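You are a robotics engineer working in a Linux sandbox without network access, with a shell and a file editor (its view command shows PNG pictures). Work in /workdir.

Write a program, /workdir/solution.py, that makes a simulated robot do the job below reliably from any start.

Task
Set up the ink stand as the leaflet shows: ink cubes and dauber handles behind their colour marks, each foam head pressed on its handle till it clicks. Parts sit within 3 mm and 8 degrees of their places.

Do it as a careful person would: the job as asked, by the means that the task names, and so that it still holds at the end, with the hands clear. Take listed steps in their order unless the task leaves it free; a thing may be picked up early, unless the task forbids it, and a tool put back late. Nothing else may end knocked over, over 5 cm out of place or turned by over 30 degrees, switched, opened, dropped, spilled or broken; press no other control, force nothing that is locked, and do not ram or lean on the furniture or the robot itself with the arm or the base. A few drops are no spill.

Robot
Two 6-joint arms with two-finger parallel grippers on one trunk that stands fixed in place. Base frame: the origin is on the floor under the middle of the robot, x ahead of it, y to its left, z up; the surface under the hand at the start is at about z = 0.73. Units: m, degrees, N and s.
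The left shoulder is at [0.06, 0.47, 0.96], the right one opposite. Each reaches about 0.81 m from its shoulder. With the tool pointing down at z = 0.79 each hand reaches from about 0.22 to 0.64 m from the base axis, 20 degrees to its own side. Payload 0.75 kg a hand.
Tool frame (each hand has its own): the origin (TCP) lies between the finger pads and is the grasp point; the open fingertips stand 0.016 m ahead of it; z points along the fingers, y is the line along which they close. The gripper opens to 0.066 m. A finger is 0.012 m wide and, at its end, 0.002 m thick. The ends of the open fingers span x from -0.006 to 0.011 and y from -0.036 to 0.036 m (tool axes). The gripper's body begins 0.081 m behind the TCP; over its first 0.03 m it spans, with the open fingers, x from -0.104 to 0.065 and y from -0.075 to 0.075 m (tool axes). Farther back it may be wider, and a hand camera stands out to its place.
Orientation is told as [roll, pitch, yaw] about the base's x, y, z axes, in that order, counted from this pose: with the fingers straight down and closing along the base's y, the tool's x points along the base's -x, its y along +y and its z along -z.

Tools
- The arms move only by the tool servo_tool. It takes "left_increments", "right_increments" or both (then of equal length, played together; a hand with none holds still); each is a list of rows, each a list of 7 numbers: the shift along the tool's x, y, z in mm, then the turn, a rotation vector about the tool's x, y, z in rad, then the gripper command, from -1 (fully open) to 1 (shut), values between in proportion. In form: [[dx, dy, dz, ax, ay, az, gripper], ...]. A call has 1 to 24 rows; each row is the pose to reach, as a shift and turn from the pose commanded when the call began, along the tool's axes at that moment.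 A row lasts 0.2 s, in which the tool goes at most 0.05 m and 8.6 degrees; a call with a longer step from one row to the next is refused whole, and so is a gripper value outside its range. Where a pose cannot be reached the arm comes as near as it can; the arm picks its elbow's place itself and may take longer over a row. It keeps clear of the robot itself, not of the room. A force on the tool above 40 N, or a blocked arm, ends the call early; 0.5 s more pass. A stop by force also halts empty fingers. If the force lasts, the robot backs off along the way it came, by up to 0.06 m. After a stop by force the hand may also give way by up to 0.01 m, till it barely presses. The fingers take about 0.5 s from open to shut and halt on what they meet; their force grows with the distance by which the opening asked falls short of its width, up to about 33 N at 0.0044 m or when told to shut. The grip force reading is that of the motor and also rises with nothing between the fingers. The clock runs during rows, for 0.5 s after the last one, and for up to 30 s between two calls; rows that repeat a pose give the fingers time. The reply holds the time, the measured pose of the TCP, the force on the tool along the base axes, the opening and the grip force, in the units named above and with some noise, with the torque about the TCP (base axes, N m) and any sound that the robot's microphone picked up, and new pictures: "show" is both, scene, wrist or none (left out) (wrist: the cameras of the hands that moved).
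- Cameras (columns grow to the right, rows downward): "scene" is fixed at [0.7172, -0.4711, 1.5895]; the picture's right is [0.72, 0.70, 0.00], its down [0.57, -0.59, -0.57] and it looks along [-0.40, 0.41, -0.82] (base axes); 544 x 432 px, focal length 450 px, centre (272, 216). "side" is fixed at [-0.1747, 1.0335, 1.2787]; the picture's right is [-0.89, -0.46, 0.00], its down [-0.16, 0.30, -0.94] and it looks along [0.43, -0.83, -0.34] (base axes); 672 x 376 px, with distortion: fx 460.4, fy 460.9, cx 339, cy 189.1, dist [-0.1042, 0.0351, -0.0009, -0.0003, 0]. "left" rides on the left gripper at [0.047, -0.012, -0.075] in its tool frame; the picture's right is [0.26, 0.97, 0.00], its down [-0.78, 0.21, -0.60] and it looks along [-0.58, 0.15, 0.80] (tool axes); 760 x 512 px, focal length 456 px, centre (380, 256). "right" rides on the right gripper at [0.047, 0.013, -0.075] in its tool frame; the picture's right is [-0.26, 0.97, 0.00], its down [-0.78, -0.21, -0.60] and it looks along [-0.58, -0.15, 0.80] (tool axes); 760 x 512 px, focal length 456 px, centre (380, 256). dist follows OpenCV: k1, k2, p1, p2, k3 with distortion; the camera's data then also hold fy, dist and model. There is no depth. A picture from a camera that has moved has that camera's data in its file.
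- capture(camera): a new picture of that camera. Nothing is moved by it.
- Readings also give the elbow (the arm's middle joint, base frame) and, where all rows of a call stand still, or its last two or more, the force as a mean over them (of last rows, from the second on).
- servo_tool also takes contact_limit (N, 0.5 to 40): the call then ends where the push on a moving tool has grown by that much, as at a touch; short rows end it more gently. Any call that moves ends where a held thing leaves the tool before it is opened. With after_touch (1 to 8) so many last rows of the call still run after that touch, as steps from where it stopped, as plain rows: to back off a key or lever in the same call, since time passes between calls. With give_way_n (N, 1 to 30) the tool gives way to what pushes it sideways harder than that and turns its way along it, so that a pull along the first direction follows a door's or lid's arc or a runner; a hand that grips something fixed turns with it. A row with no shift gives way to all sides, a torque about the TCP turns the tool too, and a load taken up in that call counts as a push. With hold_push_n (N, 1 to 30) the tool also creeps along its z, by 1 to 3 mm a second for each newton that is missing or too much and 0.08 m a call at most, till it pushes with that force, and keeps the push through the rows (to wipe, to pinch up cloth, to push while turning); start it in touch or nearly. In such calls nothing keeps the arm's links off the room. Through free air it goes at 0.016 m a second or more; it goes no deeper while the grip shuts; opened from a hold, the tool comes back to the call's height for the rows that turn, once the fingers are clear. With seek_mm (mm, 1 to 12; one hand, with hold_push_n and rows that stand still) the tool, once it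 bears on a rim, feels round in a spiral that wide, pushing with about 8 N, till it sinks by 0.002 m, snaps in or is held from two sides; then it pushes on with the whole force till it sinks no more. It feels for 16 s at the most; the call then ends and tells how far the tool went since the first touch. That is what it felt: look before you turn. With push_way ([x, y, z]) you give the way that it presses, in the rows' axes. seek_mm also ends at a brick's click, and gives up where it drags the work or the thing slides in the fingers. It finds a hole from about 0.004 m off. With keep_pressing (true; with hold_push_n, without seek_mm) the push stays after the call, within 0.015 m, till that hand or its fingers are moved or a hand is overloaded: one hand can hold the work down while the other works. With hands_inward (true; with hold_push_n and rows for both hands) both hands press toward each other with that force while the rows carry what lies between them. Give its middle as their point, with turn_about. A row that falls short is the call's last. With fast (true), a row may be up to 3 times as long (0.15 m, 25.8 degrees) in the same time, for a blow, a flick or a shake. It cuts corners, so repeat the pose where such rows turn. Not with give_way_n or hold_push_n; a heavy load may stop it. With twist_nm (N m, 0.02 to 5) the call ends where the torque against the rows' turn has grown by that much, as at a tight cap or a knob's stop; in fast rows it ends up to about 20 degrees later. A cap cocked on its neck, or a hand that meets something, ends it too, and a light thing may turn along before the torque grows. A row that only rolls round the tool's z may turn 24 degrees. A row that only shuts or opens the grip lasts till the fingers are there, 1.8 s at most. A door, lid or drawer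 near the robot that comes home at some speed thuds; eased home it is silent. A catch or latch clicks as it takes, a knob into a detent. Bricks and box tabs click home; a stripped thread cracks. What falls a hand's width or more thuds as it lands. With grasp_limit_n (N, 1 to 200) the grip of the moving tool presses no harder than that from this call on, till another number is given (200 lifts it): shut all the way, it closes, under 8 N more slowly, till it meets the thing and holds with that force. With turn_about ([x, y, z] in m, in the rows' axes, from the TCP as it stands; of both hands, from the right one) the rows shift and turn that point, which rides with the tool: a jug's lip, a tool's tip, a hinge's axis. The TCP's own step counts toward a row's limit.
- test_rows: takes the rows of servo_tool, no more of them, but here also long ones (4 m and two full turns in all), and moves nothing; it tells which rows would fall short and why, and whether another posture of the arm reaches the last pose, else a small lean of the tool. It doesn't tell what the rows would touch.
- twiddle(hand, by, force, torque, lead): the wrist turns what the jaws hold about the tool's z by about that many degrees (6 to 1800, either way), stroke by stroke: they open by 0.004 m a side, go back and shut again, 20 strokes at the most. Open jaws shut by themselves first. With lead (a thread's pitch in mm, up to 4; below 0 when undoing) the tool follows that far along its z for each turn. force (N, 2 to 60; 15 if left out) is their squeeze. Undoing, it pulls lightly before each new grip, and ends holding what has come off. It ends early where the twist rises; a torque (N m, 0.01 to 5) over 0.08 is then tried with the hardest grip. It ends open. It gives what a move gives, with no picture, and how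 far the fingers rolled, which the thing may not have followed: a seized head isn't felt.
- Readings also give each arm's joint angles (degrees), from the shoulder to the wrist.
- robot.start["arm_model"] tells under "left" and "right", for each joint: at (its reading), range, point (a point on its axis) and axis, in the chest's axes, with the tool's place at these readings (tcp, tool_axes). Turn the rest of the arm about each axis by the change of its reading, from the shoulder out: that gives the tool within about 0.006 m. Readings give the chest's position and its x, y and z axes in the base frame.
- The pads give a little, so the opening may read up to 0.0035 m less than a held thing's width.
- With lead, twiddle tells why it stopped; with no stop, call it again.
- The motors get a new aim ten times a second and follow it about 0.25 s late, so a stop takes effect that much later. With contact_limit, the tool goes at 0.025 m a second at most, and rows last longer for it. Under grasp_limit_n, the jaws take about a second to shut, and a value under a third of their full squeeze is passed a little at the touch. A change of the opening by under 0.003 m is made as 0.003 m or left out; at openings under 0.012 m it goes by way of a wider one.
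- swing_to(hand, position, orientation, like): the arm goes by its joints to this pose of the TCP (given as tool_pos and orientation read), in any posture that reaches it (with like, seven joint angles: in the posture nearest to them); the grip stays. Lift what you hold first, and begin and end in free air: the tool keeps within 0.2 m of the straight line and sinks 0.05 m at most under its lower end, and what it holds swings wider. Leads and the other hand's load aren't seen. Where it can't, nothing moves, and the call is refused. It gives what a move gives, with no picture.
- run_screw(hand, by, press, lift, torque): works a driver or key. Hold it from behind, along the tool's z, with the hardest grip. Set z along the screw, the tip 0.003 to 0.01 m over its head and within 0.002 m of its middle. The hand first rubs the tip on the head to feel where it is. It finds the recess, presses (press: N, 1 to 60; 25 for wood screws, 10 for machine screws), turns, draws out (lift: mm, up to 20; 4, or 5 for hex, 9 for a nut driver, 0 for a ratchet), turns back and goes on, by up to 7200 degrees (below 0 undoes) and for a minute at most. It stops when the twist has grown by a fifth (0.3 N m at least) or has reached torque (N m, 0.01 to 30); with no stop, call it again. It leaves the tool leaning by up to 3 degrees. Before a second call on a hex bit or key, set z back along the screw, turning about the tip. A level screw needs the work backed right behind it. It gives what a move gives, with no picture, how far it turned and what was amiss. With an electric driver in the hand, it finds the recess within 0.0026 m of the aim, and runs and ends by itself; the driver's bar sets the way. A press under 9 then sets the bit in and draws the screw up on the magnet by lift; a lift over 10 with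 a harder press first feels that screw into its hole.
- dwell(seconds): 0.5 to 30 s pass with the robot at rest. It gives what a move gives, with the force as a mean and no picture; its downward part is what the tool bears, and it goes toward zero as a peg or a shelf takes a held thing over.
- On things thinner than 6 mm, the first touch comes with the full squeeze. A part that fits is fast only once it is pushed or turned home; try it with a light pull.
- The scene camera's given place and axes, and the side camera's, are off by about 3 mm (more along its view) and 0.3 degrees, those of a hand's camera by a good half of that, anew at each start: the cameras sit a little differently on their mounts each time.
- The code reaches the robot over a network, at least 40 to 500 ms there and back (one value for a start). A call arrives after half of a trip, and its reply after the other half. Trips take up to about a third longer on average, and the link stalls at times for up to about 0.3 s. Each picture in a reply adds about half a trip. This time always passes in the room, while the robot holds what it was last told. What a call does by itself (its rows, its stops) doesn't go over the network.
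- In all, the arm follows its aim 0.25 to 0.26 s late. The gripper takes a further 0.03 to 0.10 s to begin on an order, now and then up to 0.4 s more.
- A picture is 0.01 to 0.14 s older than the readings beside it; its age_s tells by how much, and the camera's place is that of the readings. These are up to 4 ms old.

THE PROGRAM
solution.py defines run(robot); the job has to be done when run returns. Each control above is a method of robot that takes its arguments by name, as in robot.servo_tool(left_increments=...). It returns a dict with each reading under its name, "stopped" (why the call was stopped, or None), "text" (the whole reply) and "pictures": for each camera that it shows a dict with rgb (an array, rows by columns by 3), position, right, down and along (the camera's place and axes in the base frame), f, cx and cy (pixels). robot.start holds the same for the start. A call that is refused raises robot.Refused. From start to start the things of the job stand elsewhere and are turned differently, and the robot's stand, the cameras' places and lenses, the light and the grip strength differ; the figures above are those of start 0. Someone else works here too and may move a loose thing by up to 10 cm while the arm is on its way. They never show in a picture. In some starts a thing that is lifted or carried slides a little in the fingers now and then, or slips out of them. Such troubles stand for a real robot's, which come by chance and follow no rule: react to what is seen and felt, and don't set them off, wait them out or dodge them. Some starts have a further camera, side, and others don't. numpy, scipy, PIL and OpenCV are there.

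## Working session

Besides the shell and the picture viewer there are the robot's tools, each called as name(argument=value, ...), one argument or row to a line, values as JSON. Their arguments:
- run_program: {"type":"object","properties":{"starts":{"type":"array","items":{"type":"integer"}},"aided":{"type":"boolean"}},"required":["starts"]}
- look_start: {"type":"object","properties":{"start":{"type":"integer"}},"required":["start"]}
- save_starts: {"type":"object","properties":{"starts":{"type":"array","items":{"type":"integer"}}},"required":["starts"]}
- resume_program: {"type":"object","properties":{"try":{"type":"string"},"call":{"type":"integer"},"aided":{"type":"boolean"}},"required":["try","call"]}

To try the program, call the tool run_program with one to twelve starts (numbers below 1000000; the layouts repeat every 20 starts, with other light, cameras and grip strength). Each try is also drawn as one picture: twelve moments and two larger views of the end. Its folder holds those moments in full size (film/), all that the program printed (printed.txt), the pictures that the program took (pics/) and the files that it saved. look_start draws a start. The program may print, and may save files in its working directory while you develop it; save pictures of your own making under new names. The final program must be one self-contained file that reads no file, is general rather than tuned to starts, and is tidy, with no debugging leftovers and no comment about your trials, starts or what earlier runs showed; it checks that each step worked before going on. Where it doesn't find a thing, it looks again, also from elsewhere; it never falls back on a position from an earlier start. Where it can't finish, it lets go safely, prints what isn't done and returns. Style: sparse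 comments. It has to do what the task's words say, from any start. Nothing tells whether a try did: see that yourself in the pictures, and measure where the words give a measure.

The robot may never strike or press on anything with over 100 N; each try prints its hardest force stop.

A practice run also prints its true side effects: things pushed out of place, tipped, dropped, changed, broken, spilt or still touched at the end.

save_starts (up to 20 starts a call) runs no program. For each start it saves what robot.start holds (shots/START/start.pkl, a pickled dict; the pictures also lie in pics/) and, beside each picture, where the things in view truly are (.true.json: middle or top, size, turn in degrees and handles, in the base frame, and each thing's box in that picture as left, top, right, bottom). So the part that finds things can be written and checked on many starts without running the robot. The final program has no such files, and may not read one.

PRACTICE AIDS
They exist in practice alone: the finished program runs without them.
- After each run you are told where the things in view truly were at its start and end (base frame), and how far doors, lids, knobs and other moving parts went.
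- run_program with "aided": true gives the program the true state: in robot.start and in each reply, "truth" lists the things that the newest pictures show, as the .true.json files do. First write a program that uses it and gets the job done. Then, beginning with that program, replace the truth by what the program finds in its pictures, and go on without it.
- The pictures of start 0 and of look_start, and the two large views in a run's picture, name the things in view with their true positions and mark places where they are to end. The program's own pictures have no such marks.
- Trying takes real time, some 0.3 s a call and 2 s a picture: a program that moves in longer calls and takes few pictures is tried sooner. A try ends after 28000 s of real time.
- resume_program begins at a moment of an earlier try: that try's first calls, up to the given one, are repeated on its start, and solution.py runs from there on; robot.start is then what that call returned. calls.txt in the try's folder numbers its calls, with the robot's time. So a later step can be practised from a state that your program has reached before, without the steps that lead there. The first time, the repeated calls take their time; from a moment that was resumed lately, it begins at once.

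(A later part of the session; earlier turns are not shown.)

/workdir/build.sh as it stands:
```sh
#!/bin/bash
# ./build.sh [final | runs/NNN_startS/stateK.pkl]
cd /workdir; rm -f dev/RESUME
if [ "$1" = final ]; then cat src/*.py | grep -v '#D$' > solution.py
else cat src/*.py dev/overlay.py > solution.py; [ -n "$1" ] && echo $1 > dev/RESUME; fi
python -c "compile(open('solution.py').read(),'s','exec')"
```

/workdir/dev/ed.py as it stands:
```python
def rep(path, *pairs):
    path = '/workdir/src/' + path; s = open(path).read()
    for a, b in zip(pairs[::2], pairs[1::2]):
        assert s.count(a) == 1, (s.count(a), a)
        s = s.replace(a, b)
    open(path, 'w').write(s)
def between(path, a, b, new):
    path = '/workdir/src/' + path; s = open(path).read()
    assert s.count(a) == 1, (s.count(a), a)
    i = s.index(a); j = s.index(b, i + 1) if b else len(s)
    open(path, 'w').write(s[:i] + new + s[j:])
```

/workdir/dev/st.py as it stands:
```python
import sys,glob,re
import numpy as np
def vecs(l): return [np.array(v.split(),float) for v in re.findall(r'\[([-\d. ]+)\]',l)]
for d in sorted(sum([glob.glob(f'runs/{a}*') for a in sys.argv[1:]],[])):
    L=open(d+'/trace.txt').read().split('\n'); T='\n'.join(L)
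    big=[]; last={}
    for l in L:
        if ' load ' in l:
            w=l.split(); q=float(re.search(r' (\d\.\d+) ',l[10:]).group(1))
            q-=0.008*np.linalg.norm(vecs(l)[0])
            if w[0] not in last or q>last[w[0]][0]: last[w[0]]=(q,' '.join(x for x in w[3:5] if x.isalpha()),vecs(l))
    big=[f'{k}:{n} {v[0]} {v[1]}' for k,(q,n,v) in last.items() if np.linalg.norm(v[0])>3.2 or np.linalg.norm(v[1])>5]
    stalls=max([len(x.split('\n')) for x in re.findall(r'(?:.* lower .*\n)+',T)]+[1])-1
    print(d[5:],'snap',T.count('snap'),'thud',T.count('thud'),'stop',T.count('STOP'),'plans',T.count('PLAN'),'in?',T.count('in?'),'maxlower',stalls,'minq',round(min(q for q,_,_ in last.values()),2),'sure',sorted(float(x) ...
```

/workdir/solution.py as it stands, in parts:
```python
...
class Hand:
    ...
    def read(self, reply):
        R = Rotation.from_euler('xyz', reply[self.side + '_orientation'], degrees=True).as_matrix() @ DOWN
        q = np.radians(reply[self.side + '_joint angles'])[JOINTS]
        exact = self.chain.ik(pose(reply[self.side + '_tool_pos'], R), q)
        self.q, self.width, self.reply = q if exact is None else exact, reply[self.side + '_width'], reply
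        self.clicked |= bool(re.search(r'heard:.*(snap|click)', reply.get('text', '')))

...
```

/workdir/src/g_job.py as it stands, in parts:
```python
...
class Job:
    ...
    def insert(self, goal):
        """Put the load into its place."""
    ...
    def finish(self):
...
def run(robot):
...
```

```bash
cd /workdir && python dev/st.py $(ls runs | grep ^035) 2>&1 | cut -c1-200; f=runs/035_start300063/trace.txt; grep -n "STOP" $f | cut -c1-60; for n in $(grep -n " STOP" $f | cut -d: -f1); do sed -n "$((n-9)),$((n+32))p" $f | grep -v "settle\|   way\|   base" | cut -c1-150; echo; done
```

```text
035_start300000 snap 6 thud 0 stop 0 plans 19 in? 19 maxlower 7 minq 0.74 sure [0.43, 0.47, 0.51] | [] []
035_start300021 snap 6 thud 0 stop 0 plans 27 in? 20 maxlower 6 minq 0.7 sure [-0.15, -0.05, 0.47] | ['234 the red head is not where it was'] []
035_start300042 snap 6 thud 0 stop 0 plans 19 in? 19 maxlower 6 minq 0.68 sure [0.42, 0.44, 0.47] | [] []
035_start300063 snap 6 thud 0 stop 2 plans 29 in? 19 maxlower 9 minq 0.67 sure [-0.14, -0.08, 0.4] | ['40 the right hand was stopped: stopped in row 5 (right hand): the held thing left the tool; the c
035_start300084 snap 6 thud 0 stop 0 plans 24 in? 19 maxlower 6 minq 0.63 sure [0.4, 0.43, 0.49] | [] []
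035_start300105 snap 6 thud 0 stop 0 plans 24 in? 19 maxlower 5 minq 0.61 sure [-0.36, 0.36, 0.43] | ['45 the rail is not where it was'] []
035_start300126 snap 6 thud 0 stop 0 plans 19 in? 19 maxlower 5 minq 0.71 sure [0.38, 0.5, 0.55] | [] []
035_start300147 snap 6 thud 0 stop 0 plans 24 in? 20 maxlower 7 minq 0.63 sure [0.43, 0.49, 0.49] | [] ['69:rail [-3.  -0.2 -4.6] [-0.1 -2.9  0.2]']
035_start300169 snap 6 thud 0 stop 0 plans 20 in? 19 maxlower 8 minq 0.64 sure [-0.0, 0.4, 0.55] | [] []
035_start300194 snap 6 thud 0 stop 0 plans 19 in? 20 maxlower 5 minq 0.65 sure [0.4, 0.51, 0.55] | [] []
035_start300217 snap 6 thud 0 stop 0 plans 21 in? 19 maxlower 5 minq 0.64 sure [-0.15, 0.37, 0.49] | ['337 the orange cube is not where it was'] []
035_start300238 snap 6 thud 0 stop 0 plans 20 in? 19 maxlower 5 minq 0.72 sure [-0.15, 0.44, 0.54] | ['183 the red head is not where it was'] []
33:  40  109 STOP stopped in row 5 (right hand): the held th
54:  58  134 STOP stopped in row 6 (left hand): the held thi
  32   96 PLAN rail right hand 0.1 tilt 0.0 [ 2.5  0.  18.5] 56.0 to [371.7 -27.7  36. ]
  35  100 target rail 0.87 218 [ 0.  0. -0.] True
  39  106 shut 0.0311 23.2
  40  109 STOP stopped in row 5 (right hand): the held thing left the tool; the commanded pose is now the measured one
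  40  109 TROUBLE the right hand was stopped: stopped in row 5 (right hand): the held thing left the tool; the commanded pose is now the measured one
  46  117 seated rail 0.07 153 [ 1.6 -0.1  0.7] [ 0.   0.  -0.2] None sure -0.08
  46  118 checkpoint 46
  46  118 PLAN rail left hand 0.23 tilt 8.0 [ 0.9  0.  19.9] 56.0 to [371.6 -27.7  36. ]
  50  125 target rail 0.82 271 [-0.2  0.1 -0. ] True
  57  132 shut 0.0311 24.2
  58  134 STOP stopped in row 6 (left hand): the held thing left the tool; the commanded pose is now the measured one
  58  134 TROUBLE the left hand was stopped: stopped in row 6 (left hand): the held thing left the tool; the commanded pose is now the measured one
  64  143 checkpoint 64
  64  143 PLAN rail right hand 0.1 tilt 0.0 [ 2.5  0.  18.5] 56.0 to [371.5 -27.8  36. ]
  68  150 target rail 0.89 212 [-0.2  0.  -0. ] True

  50  125 target rail 0.82 271 [-0.2  0.1 -0. ] True
  57  132 shut 0.0311 24.2
  58  134 STOP stopped in row 6 (left hand): the held thing left the tool; the commanded pose is now the measured one
  58  134 TROUBLE the left hand was stopped: stopped in row 6 (left hand): the held thing left the tool; the commanded pose is now the measured one
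  64  143 checkpoint 64
  64  143 PLAN rail right hand 0.1 tilt 0.0 [ 2.5  0.  18.5] 56.0 to [371.5 -27.8  36. ]
  68  150 target rail 0.89 212 [-0.2  0.  -0. ] True
  77  160 shut 0.0311 24.7
  79  165 load rail 0.77 194 [-0.1  0.3  0.4] [ 0.  -0.2 -0. ] [ 2.6  0.3 12.4]
  86  175   lower [0. 0.] [ 0.1  0.5 16.6] [2. 1. 4.]
  87  177   lower [0. 0.] [-0.6 -0.7 13.7] [ -9. -14.   0.]
  88  179   lower [0. 0.] [-0.7 -0.7  3.3] [ -8. -12.   2.]
```

```bash
cd /workdir && ./build.sh final && python dev/lint.py; wc -l solution.py; grep -n "trace\|show(\|#D\|open(\|pickle\|truth\|checkpoint\|resumed" solution.py; cat src/e_plan.py | grep -v '#D$'
```

```text
unused globals ['shape']
unknown attrs ['Refused', 'as_matrix', 'as_rotvec', 'servo_tool', 'step', 'swing_to']
unused methods/attrs []
long lines []
1872 solution.py


# ---------------------------------------------------------------- planning grasps and ways

def lattice(*spans, step):
    return np.array(list(itertools.product(*(np.linspace(a, b, int((b - a) / step + 1.99)) for a, b in spans))))


# The gripper's body is a cross: the finger rail, a block ahead of it and the camera's stalk behind.
BODY = MM * np.vstack([lattice((-32, 32), (-75, 75), (-79, -79), step=10),
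                       lattice((-112, 60), (-26, 26), (-86, -86), step=10),
                       lattice((-120, 45), (-45, 45), (-115, -115), step=22)])
CAMERA = MM * lattice((-12, 12), (-12, 12), (-20, 0), step=11)


@functools.lru_cache
def hand_points(hand, width):
    """Points on the hand in its tool frame, with the room that each should have."""
    d = np.arange(0, 97, 4.0)
    x0, x1, y = np.maximum(-6 - 0.36 * d, -30), np.minimum(11 + 0.27 * d, 30), np.minimum(2 + 0.36 * d, 26)
    jaws = MM * np.vstack([np.c_[x0 + s * (x1 - x0), side * (width / MM / 2 + t * y), 16 - d] for side in (-1, 1)
                           for s, t in ((0, 0), (1, 0), (0, 1), (0.33, 1), (0.67, 1), (1, 1))])
    P = np.vstack([jaws, BODY, apply(hand.cal.nominal_mount, CAMERA)])
    return P, np.clip(-0.06 * P[:, 2], 0, 0.005)


@functools.cache
def load_points(shape):
    P = np.vstack([c + lattice(*zip(-h, h), step=0.011) for c, h in zip(shape.centres, shape.halves)])
    return P[shape.distance(P) < 0.002]


def clearance(P, things, most=0.025):
    d, low, high = np.full(P.shape[:-1], most), P.reshape(-1, 3).min(0) - most, P.reshape(-1, 3).max(0) + most
    for thing in things:
        corners = thing.corners
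        if (corners.max(0) > low).all() and (corners.min(0) < high).all():
            d = np.minimum(d, thing.distance(P, most))
    return d


def twins(shape, T):
    """Poses of the shape that look like T."""
    return [T @ flat_pose(0, 0, 0, a) for a in np.arange(0, 2 * np.pi - 1e-6, shape.period or 20 * DEG)]


def nearest_twin(shape, T, to):
    turn = yaw_of(inv(T) @ to)
    return T @ flat_pose(0, 0, 0, turn - (wrap(turn, shape.period) if shape.period else 0))


@dataclass
class Hold:
    """How a shape is taken and put in (mm)."""
    point: tuple  # where the pads go
    depth: float  # how far the fingertips reach past that point
    width: float
    gaps: tuple  # opening beyond the width, when taking and when letting go
    entry: float  # how deep it goes into its place
    shifts: tuple = (0,)
    headings: tuple = (0,)


HOLDS = {
    BASE: Hold((0, POCKET_Y, 22.5), 3, 12.4, (16, 14), 0, shifts=(0, -46, 46), headings=(90, 270)),
    RAIL: Hold((0, 0, 7), 4.5, 32, (24, 16), PIN_TOP - POST, shifts=(0, -25, 25, -50, 50, -75, 75, -100, 100)),
    HANDLE: Hold((0, 0, 64), 9, 24, (24, 12), POST + RAIL_HEIGHT - FLOOR),
    HEAD: Hold((0, 0, 7), 4.5, 26.8, (24, 10), PEG_TOP - COLLAR),
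    CUBE: Hold((0, 0, 17), 6, 32, (22, 8), DECK - FLOOR)}
TILTS = (0, 8, -8, 15, -15, 21, -22, 26, -30, 30, 34, 38)
APPROACH = 0.04


@dataclass
class Plan:
    hand: Hand
    grasp: np.ndarray  # the tool in the thing's frame
    width: float
    start: np.ndarray  # the thing where it is taken
    end: np.ndarray  # and where it is put
    cost: float


@functools.cache
def grasps(shape):
    """Tool poses in the shape's frame, each with its cost."""
    hold, found = HOLDS[shape], []
    for tilt, shift, heading in itertools.product(TILTS, hold.shifts, hold.headings):
        grasp = pose(MM * np.add(hold.point, (shift, 0, 0)), tool_axes(heading * DEG, tilt * DEG))
        grasp = grasp @ pose(MM * np.array([-2.5, 0, hold.depth - 16]))
        if hold.depth < 7:
            grasp = shifted(grasp, EZ * MM * (8.5 * abs(np.sin(tilt * DEG)) - hold.depth * (1 - np.cos(tilt * DEG))))
        found.append(((tilt / 20) ** 2 + (shift / 65) ** 2, grasp))
    return sorted(found, key=lambda g: g[0])


def pose_cost(hand, scene, thing, poses, width):
    """Cost of passing these tool poses around the thing; infinite if out of reach or too tight."""
    stretch = max(hand.stretch(T) for T in poses)
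    q = hand.joints(poses[0]) if stretch < REACH - 0.005 else None
    if q is None or abs(q[5]) > 160 * DEG or any(hand.joints(T, q) is None for T in poses[1:]):
        return np.inf
    P, margin = hand_points(hand, width)
    W, body, margin = np.array([apply(T, P) for T in poses]), P[:, 2] < -0.045, margin * scene.caution
    room = min((scene.clearance(W, [thing]) - margin).min(), (clearance(W[0, body], [thing]) - margin[body]).min(),
               W[0, body, 2].min() - 0.005)
    if room < 0.001:
        return np.inf
    wants = (0.012 - room) / 0.007, (stretch - REACH + 0.025) / 0.011, 1.5 - hand.leeway(q) / (2 * DEG), abs(q[5]) / 3
    return np.sum(np.maximum(wants, 0) ** 2)


def take_cost(hand, scene, thing, grasp, T):
    """The cost of taking the thing at T, and the opening to do it with."""
    hold, tool, best = HOLDS[thing.shape], T @ grasp, (np.inf, 0)
    poses = [tool, tool @ pose(-EZ * APPROACH), shifted(tool, EZ * 0.04)]
    for share, extra in ((1, 0), (0.6, 1.5), (0.35, 4)):
        if extra < best[0]:
            width = (hold.width + share * hold.gaps[0]) * MM
            cost = pose_cost(hand, scene.without(thing), Thing(thing.shape, T), poses, width)
            best = min(best, (extra + cost, width))
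    return best


def put_cost(hand, scene, thing, grasp, T):
    hold, tool = HOLDS[thing.shape], T @ grasp
    poses = [tool, shifted(tool, EZ * (hold.entry * MM + 0.015))]
    return pose_cost(hand, scene.without(thing), Thing(thing.shape, T), poses, (hold.width + hold.gaps[1]) * MM)


def plan_move(hands, scene, thing, start, goal, limit=np.inf):
    """The cheapest way for one hand to take the thing at the start and put it at the goal."""
    best = None
    for (cost, grasp), hand in itertools.product(grasps(thing.shape), hands):
        if cost >= limit:
            break
        puts = [(put_cost(hand, scene, thing, grasp, T), T) for T in twins(thing.shape, goal)]
        puts = [put for put in puts if cost + put[0] < limit]
        for T in twins(thing.shape, start) if puts else []:
            take, width = take_cost(hand, scene, thing, grasp, T)
            for put, end in puts:
                total = cost + take + put + (yaw_of(end @ inv(T)) / (1.0 if thing.shape.period else 2.5)) ** 2
                if total < limit:
                    limit, best = total, Plan(hand, grasp, width, T, end, total)
    return best


def free_spots(scene, thing, step=0.03):
    """Upright poses on the mat with room all round."""
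    (low, high), yaw = scene.bounds, yaw_of(scene.base.T)
    spots = [flat_pose(x, y, 0, yaw + turn) for x, y in lattice(*zip(low + 0.018, high - 0.018), step=step)
             for turn in ((0, 45 * DEG) if thing.shape is CUBE else (0,))]
    W = np.array([apply(T, load_points(thing.shape)) for T in spots])
    inside = ((W[..., :2] > low - 0.003) & (W[..., :2] < high + 0.003)).all((1, 2))
    return list(itertools.compress(spots, inside & (scene.clearance(W, [thing]).min(1) > 0.02)))


def plan_step(hands, scene, thing, handicaps):
    """The move that takes the thing to its place, or the first of two by way of a free spot on the mat."""
    def strain(hand, T):
        return max(hand.stretch(pose(T[:3, 3], DOWN)) - 0.54, 0)

    best, limit, goal = None, np.inf, scene.place_of(thing)
    for hand in hands:
        extra = handicaps.get(hand, 0)
        if plan := plan_move([hand], scene, thing, thing.T, goal, limit - extra):
            best, limit = plan, plan.cost + extra
    limit -= 2
    spots = free_spots(scene, thing) if limit > 1 else []
    for first, second in itertools.product(hands, repeat=2):
        extra = handicaps.get(second, 0)
        spots.sort(key=lambda T: strain(first, T) ** 2 + strain(second, T) ** 2
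                   + 0.01 * (norm((T - thing.T)[:2, 3]) ** 2 + norm((T - goal)[:2, 3]) ** 2))
        for spot in spots[:6]:
            rest = plan_move([second], scene, thing, spot, goal, limit - extra)
            if plan := rest and plan_move([first], scene, thing, thing.T, spot, limit - extra - rest.cost):
                best, limit = plan, plan.cost + rest.cost + extra
    return best


def plan_put(hand, scene, thing, grasp, goals):
    """Of these goals and their twins, the one that suits this hold best."""
    here = hand.tool @ inv(grasp)
    ends = [T for goal in goals for T in twins(thing.shape, goal)]
    costs = [put_cost(hand, scene, thing, grasp, T) + norm(diff(T, here) * (5, 5, 5, 0.7, 0.7, 0.7)) ** 2 for T in ends]
    return ends[np.argmin(costs)] if ends and min(costs) < np.inf else None


def plan_drag(hands, scene):
    """A short shift of the base, if that makes its places much easier to reach."""
    def effort(T):
        other = copy.copy(scene)
        other.things = [Thing(BASE, T)]
        parts = [Thing(shape, None, colour) for shape in (HEAD, CUBE) for colour in range(6)]
        other.things += [Thing(HEAD, other.place_of(part)) for part in parts[:6]]
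        total = 0
        for part in parts:
            goal, best = other.place_of(part), 20
            clear = other.without(other.things[1 + part.colour]) if part.shape is HEAD else other
            for (cost, grasp), hand in itertools.product(grasps(part.shape), hands):
                if cost < best:
                    best = min(best, cost + min(put_cost(hand, clear, part, grasp, T) for T in twins(part.shape, goal)))
            total += max(best - 2, 0)
        return total

    base, best = scene.base, None
    rails = [t for t in scene.things if t.shape is RAIL and not t.seated]
    limit = effort(base.T) - 4
    for length, way in itertools.product((0.025, 0.042), np.arange(90, 271, 45) * DEG) if limit > 0 else []:
        goal = pose(scene.home + rot(EZ * way) @ EX * length, base.T[:3, :3])
        W = apply(goal, load_points(BASE))
        if scene.clearance(W, scene.stand).min() > 0.01 and clearance(W, rails, 0.04).min() > 0.028:
            total = effort(goal)
            plan = total < limit and plan_move(hands, scene, base, base.T, goal)
            if plan:
                best, limit = plan, total
    return best


def plan_way(hand, scene, goal, load=None):
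    """Joint readings that lead up, across and down to the goal, as low as is safe."""
    P, margin = hand_points(hand, hand.width)
    if load is not None:
        L = apply(inv(hand.tool) @ load.T, load_points(load.shape))
        P, margin = np.vstack([P, L]), np.r_[margin, np.zeros(len(L))]
    here, last, best = hand.tool, hand.joints(goal), (0.003, None)
    if last is None:
        raise Trouble(f'the {hand} cannot reach')
    lowest = min(here[2, 3], goal[2, 3])
    if norm((here - goal)[:2, 3]) > 0.05:  # keep above the loose parts, wherever they may have got to
        tallest = max([t.shape.high[2] for t in scene.things if not t.seated and t is not load] + [0])
        lowest = max(lowest, tallest + 0.012 + here[2, 3] - apply(here, P[P[:, 2] > -0.02])[:, 2].min())
    for height in lowest + np.arange(0, 0.2, 0.01):
        up, down = hand.rise(here, hand.q, height), hand.rise(goal, last, height)
        count = int(np.abs(up[-1] - down[-1]).max() / (2 * DEG)) + 2
        across = np.linspace(up[-1], down[-1], count)
        poses = [hand.slack @ hand.cal.tool(q) for q in across]
        W = np.array([apply(T, P) for T in poses])
        way = np.r_[0, np.cumsum(norm(np.diff(W, axis=0), axis=-1).max(1))]
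        wanted = np.clip(0.004 + 0.2 * np.minimum(way, way[-1] - way + 0.02), 0, 0.012)
        room = np.minimum(scene.clearance(W, [load]), W[..., 2]) - margin
        room = (room.min(1) - wanted).min() + 0.012
        if room > best[0]:
            best = room, [*up[1:], *across[1:-1], *down[::-1]]
        if room >= 0.012:
            break
    if best[1] is None:
        raise Trouble(f'the {hand} finds no free way')
    return best[1]
```

```bash
cd /workdir && sed -n 1,196p src/b_things.py; tail -14 solution.py
```

```text
# ---------------------------------------------------------------- shapes (in mm)

def box(x, y, z0, z1, length, width):
    return x, y, (z0 + z1) / 2, length / 2, width / 2, (z1 - z0) / 2, 0


def rod(x, y, z0, z1, radius):
    return x, y, (z0 + z1) / 2, radius, radius, (z1 - z0) / 2, 1


def line(a, b, step=3.0, inset=1.5):
    """Edge samples as rows of point and tangent."""
    a, d = np.array(a, float), np.subtract(b, a, dtype=float)
    t = np.linspace(inset, norm(d) - inset, max(2, int(norm(d) / step + 0.01)))
    return np.c_[a + t[:, None] * unit(d), np.tile(unit(d), (len(t), 1))]


def frame(x, y, z, length, width, step=3.0, inset=1.5):
    corners = [(x + i * length / 2, y + j * width / 2, z) for i, j in ((1, 1), (-1, 1), (-1, -1), (1, -1))]
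    return np.vstack([line(corners[k - 1], corners[k], step, inset) for k in range(4)])


def ring(x, y, z, radius, step=2.0):
    a = np.linspace(0, 2 * np.pi, int(2 * np.pi * radius / step), endpoint=False)
    return np.c_[x + radius * np.cos(a), y + radius * np.sin(a), z + 0 * a, -np.sin(a), np.cos(a), 0 * a]


def flanks(eye, x, y, z0, z1, radius):
    d = eye[:2] - (x, y)
    if norm(d) < 1.2 * radius:
        return np.zeros((0, 6))
    sides = np.arctan2(d[1], d[0]) + np.array([-1, 1]) * np.arccos(radius / norm(d))
    feet = np.c_[x + radius * np.cos(sides), y + radius * np.sin(sides)]
    return np.vstack([line((*p, z0), (*p, z1), 2.0, 1.0) for p in feet])


def dome(eye, z, radius, height):
    scale = np.array([radius, radius, height])
    d = (eye - EZ * z) / scale
    edge = ring(0, 0, 1 / norm(d), np.sqrt(1 - 1 / (d @ d)), 0.12).reshape(-1, 3) @ turn_onto(EZ, d).T
    edge = (edge * scale).reshape(-1, 6) + (0, 0, z, 0, 0, 0)
    return edge[edge[:, 2] > z]


class Shape:
    def __init__(self, name, solids, edges, period=0.0, rods=(), domes=(), paint=()):
        self.name, self.period, self.rods, self.domes = name, period, rods, domes
        self.edges, self.paint = np.vstack(edges), np.array(paint) * MM
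        solids = np.array(solids, float)
        self.centres, self.halves, self.round = solids[:, :3] * MM, solids[:, 3:6] * MM, solids[:, 6] > 0
        self.low, self.high = (self.centres - self.halves).min(0), (self.centres + self.halves).max(0)
        self.corners = np.array(list(itertools.product(*zip(self.low, self.high))))

    def outline(self, eye):
        rows = np.vstack([self.edges] + [flanks(eye / MM, *r) for r in self.rods]
                         + [dome(eye / MM, *d) for d in self.domes])
        return rows[:, :3] * MM, rows[:, 3:]

    def distance(self, P):
        d = np.abs(P[..., None, :] - self.centres)
        d[..., self.round, :2] = norm(d[..., self.round, :2], axis=-1, keepdims=True) * (1, 0)
        d -= self.halves
        return (norm(np.maximum(d, 0), axis=-1) + np.minimum(d.max(-1), 0)).min(-1)


COLOURS = ('red', 'orange', 'yellow', 'green', 'blue', 'purple')
SLOTS = 46.0 * (np.arange(6) - 2.5)
PINS = (-148.0, 148.0)
RAIL_Y, POCKET_Y, MARK_Y = 36.0, -24.0, -50.8
FLOOR, DECK, POST, PIN_TOP = 18.0, 24.8, 36.0, 53.0
RAIL_HEIGHT, COLLAR, PEG_TOP = 12.0, 66.0, 71.5

BASE = Shape(
    'base',
    [box(0, 0, 0, FLOOR, 320, 120), box(0, -30.5, FLOOR, DECK, 320, 59)]
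    + [rod(x, RAIL_Y, FLOOR, POST, 8) for x in PINS] + [rod(x, RAIL_Y, POST, PIN_TOP, 4) for x in PINS],
    [frame(0, 0, 0, 319.7, 119.7, 6), frame(0, -30.4, DECK, 319.7, 59, 6)]
    + [line((-160, 59.9, 17.8), (160, 59.9, 17.8), 6)] + [line((x, 0, 17.8), (x, 60, 17.8)) for x in (-159.9, 159.9)]
    + [frame(x, POCKET_Y, DECK, 33.6, 33.6) for x in SLOTS] + [frame(x, MARK_Y, DECK, 32.3, 10.6, 3, 4) for x in SLOTS]
    + [ring(x, RAIL_Y, z, r) for x in PINS for z, r in ((FLOOR, 7.9), (POST, 7.9), (PIN_TOP, 2.6))],
    2 * np.pi, rods=[(x, RAIL_Y, *r) for x in PINS for r in ((FLOOR, POST, 7.9), (POST, PIN_TOP - 2, 3.9))])
RAIL = Shape(
    'rail', [box(0, 0, 0, RAIL_HEIGHT, 320, 32)],
    [frame(0, 0, z, 319.8, 31.8, 4) for z in (0, 11.8)]
    + [ring(x, 0, 11.8, 9.3) for x in SLOTS] + [ring(x, 0, 11.8, 4.6) for x in PINS], np.pi)
HANDLE = Shape(
    'handle', [rod(0, 0, 0, 58, 8.5), rod(0, 0, 58, 62, 10), rod(0, 0, 62, COLLAR, 12), rod(0, 0, COLLAR, PEG_TOP, 4)],
    [ring(0, 0, z, r, 1.7)
     for z, r in ((1.6, 8.5), (36.2, 8.5), (62, 12), (COLLAR, 12), (COLLAR, 3.95), (PEG_TOP, 2.8))],
    rods=[(0, 0, 2, 57, 8.5), (0, 0, COLLAR, PEG_TOP - 1, 3.95)],
    paint=np.vstack([ring(0, 0, z, 8.5)[:, :3] for z in (40, 44, 48, 52)]))
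HEAD = Shape(
    'head', [rod(0, 0, 0, 8.7, 13.3), rod(0, 0, 8.7, 17, 12.9), rod(0, 0, 17, 21, 9.8), rod(0, 0, 21, 23.5, 5)],
    [ring(0, 0, 0, 13.65), ring(0, 0, 9, 13.1, 1.5)], rods=[(0, 0, 0, 9, 13.65)], domes=[(15, 13.2, 9.25)],
    paint=np.vstack([ring(0, 0, z, r)[:, :3] for z, r in ((15, 13.2), (19, 11.9), (22, 8.6))]))
CUBE = Shape(
    'cube', [box(0, 0, 0, 23, 31.6, 31.6)],
    [frame(0, 0, z, s, s, 2.5, 3) for z, s in ((1.5, 32.1), (12, 31.5), (22.4, 32), (23.2, 27.5), (23.2, 23.45))]
    + [line((x, y, 2), (x, y, 21)) for x in (-15.6, 15.6) for y in (-15.6, 15.6)], np.pi / 2,
    paint=np.vstack([frame(0, 0, z, s, s, 3, 3)[:, :3] for z, s in ((17, 32), (23.2, 19))]))


class Thing:
    def __init__(self, shape, T, colour=None):
        self.shape, self.T, self.colour = shape, T, colour
        self.seated, self.paint, self.score, self.proud = False, None, 0.0, 0.0

    def __str__(self):
        return self.shape.name if self.colour is None else f'{COLOURS[self.colour]} {self.shape.name}'

    @property
    def middle(self):
        return apply(self.T, (self.shape.low + self.shape.high) / 2)

    @property
    def corners(self):
        return apply(self.T, self.shape.corners)

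    def distance(self, P, within=0.0):
        """Signed distance of points; those farther off than `within` only get that much."""
        L = apply(inv(self.T), P)
        near = ((L > self.shape.low - within) & (L < self.shape.high + within)).all(-1)
        d = np.full(L.shape[:-1], within)
        d[near] = np.minimum(self.shape.distance(L[near]), within)
        return d


# Convex pieces of a finger in the tool frame, as (x, inner y, outer y, z), y counted from the opening.
FINGER = MM * np.array([
    [(-2, 0, 1.5, 16), (8, 0, 2, 16.5), (21, 4, 26, -43), (-30, 9.5, 24, -50), (-24.5, 6, 24, -61.5)],
    [(15, 4, 20, -35), (26, 4.5, 25, -44), (29, 4.5, 25, -52.5), (23, 4.5, 24, -62.5), (-24, 6, 24, -62)],
    [(20.5, 4.5, 25, -61.5), (19.5, 4.5, 26, -72), (0, 4.5, 24, -75), (-20, 6, 24, -75), (-20, 6, 24, -61)]])


def silhouette(view, bodies, margin):
    """Mask of these convex bodies, each given by points."""
    mask = np.zeros(view.hidden.shape, 'u1')
    for P in bodies:
        cv2.fillConvexPoly(mask, cv2.convexHull(np.clip(view.project(P), -9000, 9000).astype('i4')), 1)
    return cv2.dilate(mask, cv2.getStructuringElement(cv2.MORPH_ELLIPSE, (2 * margin + 1,) * 2)) > 0


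def fingers(width):
    return [np.vstack([np.c_[piece[:, 0], side * (width / 2 + piece[:, k]), piece[:, 3]] for k in (1, 2)])
            for piece in FINGER for side in (-1, 1)]


# ---------------------------------------------------------------- fitting shapes to pictures

STEPS = MM * np.r_[1.5, 3, np.arange(5, 30, 3), np.arange(32, 170, 5)]


def unhidden(view, W, things):
    along = W[:, None] + STEPS[:, None] * unit(view.eye - W)[:, None]
    free = np.ones(len(W), bool)
    if len(W):
        low, high = along.min((0, 1)), along.max((0, 1))
        for thing in things:
            if (thing.corners.max(0) > low).all() and (thing.corners.min(0) < high).all():
                free &= thing.distance(along).min(-1) > -0.3 * MM
    return free


def in_sight(view, W, things):
    ok = view.sees(view.project(W))
    ok[ok] = unhidden(view, W[ok], things)
    return ok


def visible_edges(thing, view, things, test=in_sight):
    P, D = thing.shape.outline(apply(inv(thing.T), view.eye))
    ok = test(view, apply(thing.T, P), {thing, *things})
    return P[ok], D[ok]


def edge_geometry(view, T, P, D):
    """World points, their pixels, the edges' normals in the picture and pixels per metre across them."""
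    W = apply(T, P)
    N = np.cross(W - view.eye, D @ T[:3, :3].T)
    n = N @ view.T[:3, :2]
    gain = N / (norm(n, axis=1) * ((W - view.eye) @ view.T[:3, 2]) / view.f + 1e-15)[:, None]
    return W, view.project(W), unit(n), gain


def contrast(a, b):
    s = norm(a - b, axis=-1)
    return s * s / (s * s + 14 ** 2)


def square(span, step):
    k = np.arange(-span, span + step / 2, step)
    return np.array([(x, y, 0) for x in k for y in k])


        for hand in self.hands:
            with contextlib.suppress(Trouble):
                self.park(hand)
        undone = [str(Thing(key[0], None, key[1])) for key in itertools.chain(*STAGES) if not self.done(key)]
        print('Not done: ' + ', '.join(undone) if undone else 'The ink stand is set up.')


def run(robot):
    job = Job(robot)
    try:
        job.work()
    except Trouble as trouble:
        print('Giving up:', trouble)
    job.finish()
```

```bash
cd /workdir && python - <<'E'
import sys; sys.path.insert(0,'dev')
from ed import *
s=open('src/g_job.py').read()
print(s[s.index('def run(robot)'):])
rep('g_job.py',"""        print('Giving up:', trouble)
    job.finish()""","""        print('Giving up:', trouble)
    finally:
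        job.finish()""")
E
./build.sh final && python dev/lint.py; grep -n "#" solution.py | grep -v "# ------" | cut -c1-170; grep -rl "truly" runs/035_start300000 | head; ls dev/RESUME dev/DROP 2>&1; md5sum solution.py
```

```text
def run(robot):
    job = Job(robot)
    job = resumed(job, robot)  #D
    try:
        job.work()
    except Trouble as trouble:
        print('Giving up:', trouble)
    job.finish()

unused globals ['shape']
unknown attrs ['Refused', 'as_matrix', 'as_rotvec', 'servo_tool', 'step', 'swing_to']
unused methods/attrs []
long lines []
145:        self.grey = 0j  # the tint that the mat has for this camera
481:# Convex pieces of a finger in the tool frame, as (x, inner y, outer y, z), y counted from the opening.
716:TELLING = {HANDLE: COLLAR * MM, HEAD: 0.011, CUBE: 0.023}  # height of the edges that show best from above
796:    SAG = np.array([0, 2.45, 2.0, 8, 3, 0]) * DEG  # per metre of lever
808:        # Rows count from the commanded pose, so command one that is known.
973:# The gripper's body is a cross: the finger rail, a block ahead of it and the camera's stalk behind.
1019:    point: tuple  # where the pads go
1020:    depth: float  # how far the fingertips reach past that point
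1022:    gaps: tuple  # opening beyond the width, when taking and when letting go
1023:    entry: float  # how deep it goes into its place
1041:    grasp: np.ndarray  # the tool in the thing's frame
1043:    start: np.ndarray  # the thing where it is taken
1044:    end: np.ndarray  # and where it is put
1194:    if norm((here - goal)[:2, 3]) > 0.05:  # keep above the loose parts, wherever they may have got to
1219:TRUNK_AHEAD, TRUNK_BELOW = 0.122, 0.124  # the trunk's upper front edge, from the shoulders
1226:        self.caution = 1.0  # share of the usual room that the hand keeps
1381:        self.hand = self.load = self.held = None  # the hand at work, what it holds, and that in its tool frame
1383:        self.handicaps = collections.defaultdict(collections.Counter)  # for hands that failed to put a part in
1385:    # ---- moving and looking
1518:    # ---- handling
1810:    # ---- the order of work
ls: cannot access 'dev/RESUME': No such file or directory
ls: cannot access 'dev/DROP': No such file or directory
989c55945925f3050df2b0f120f4680a  solution.py
```

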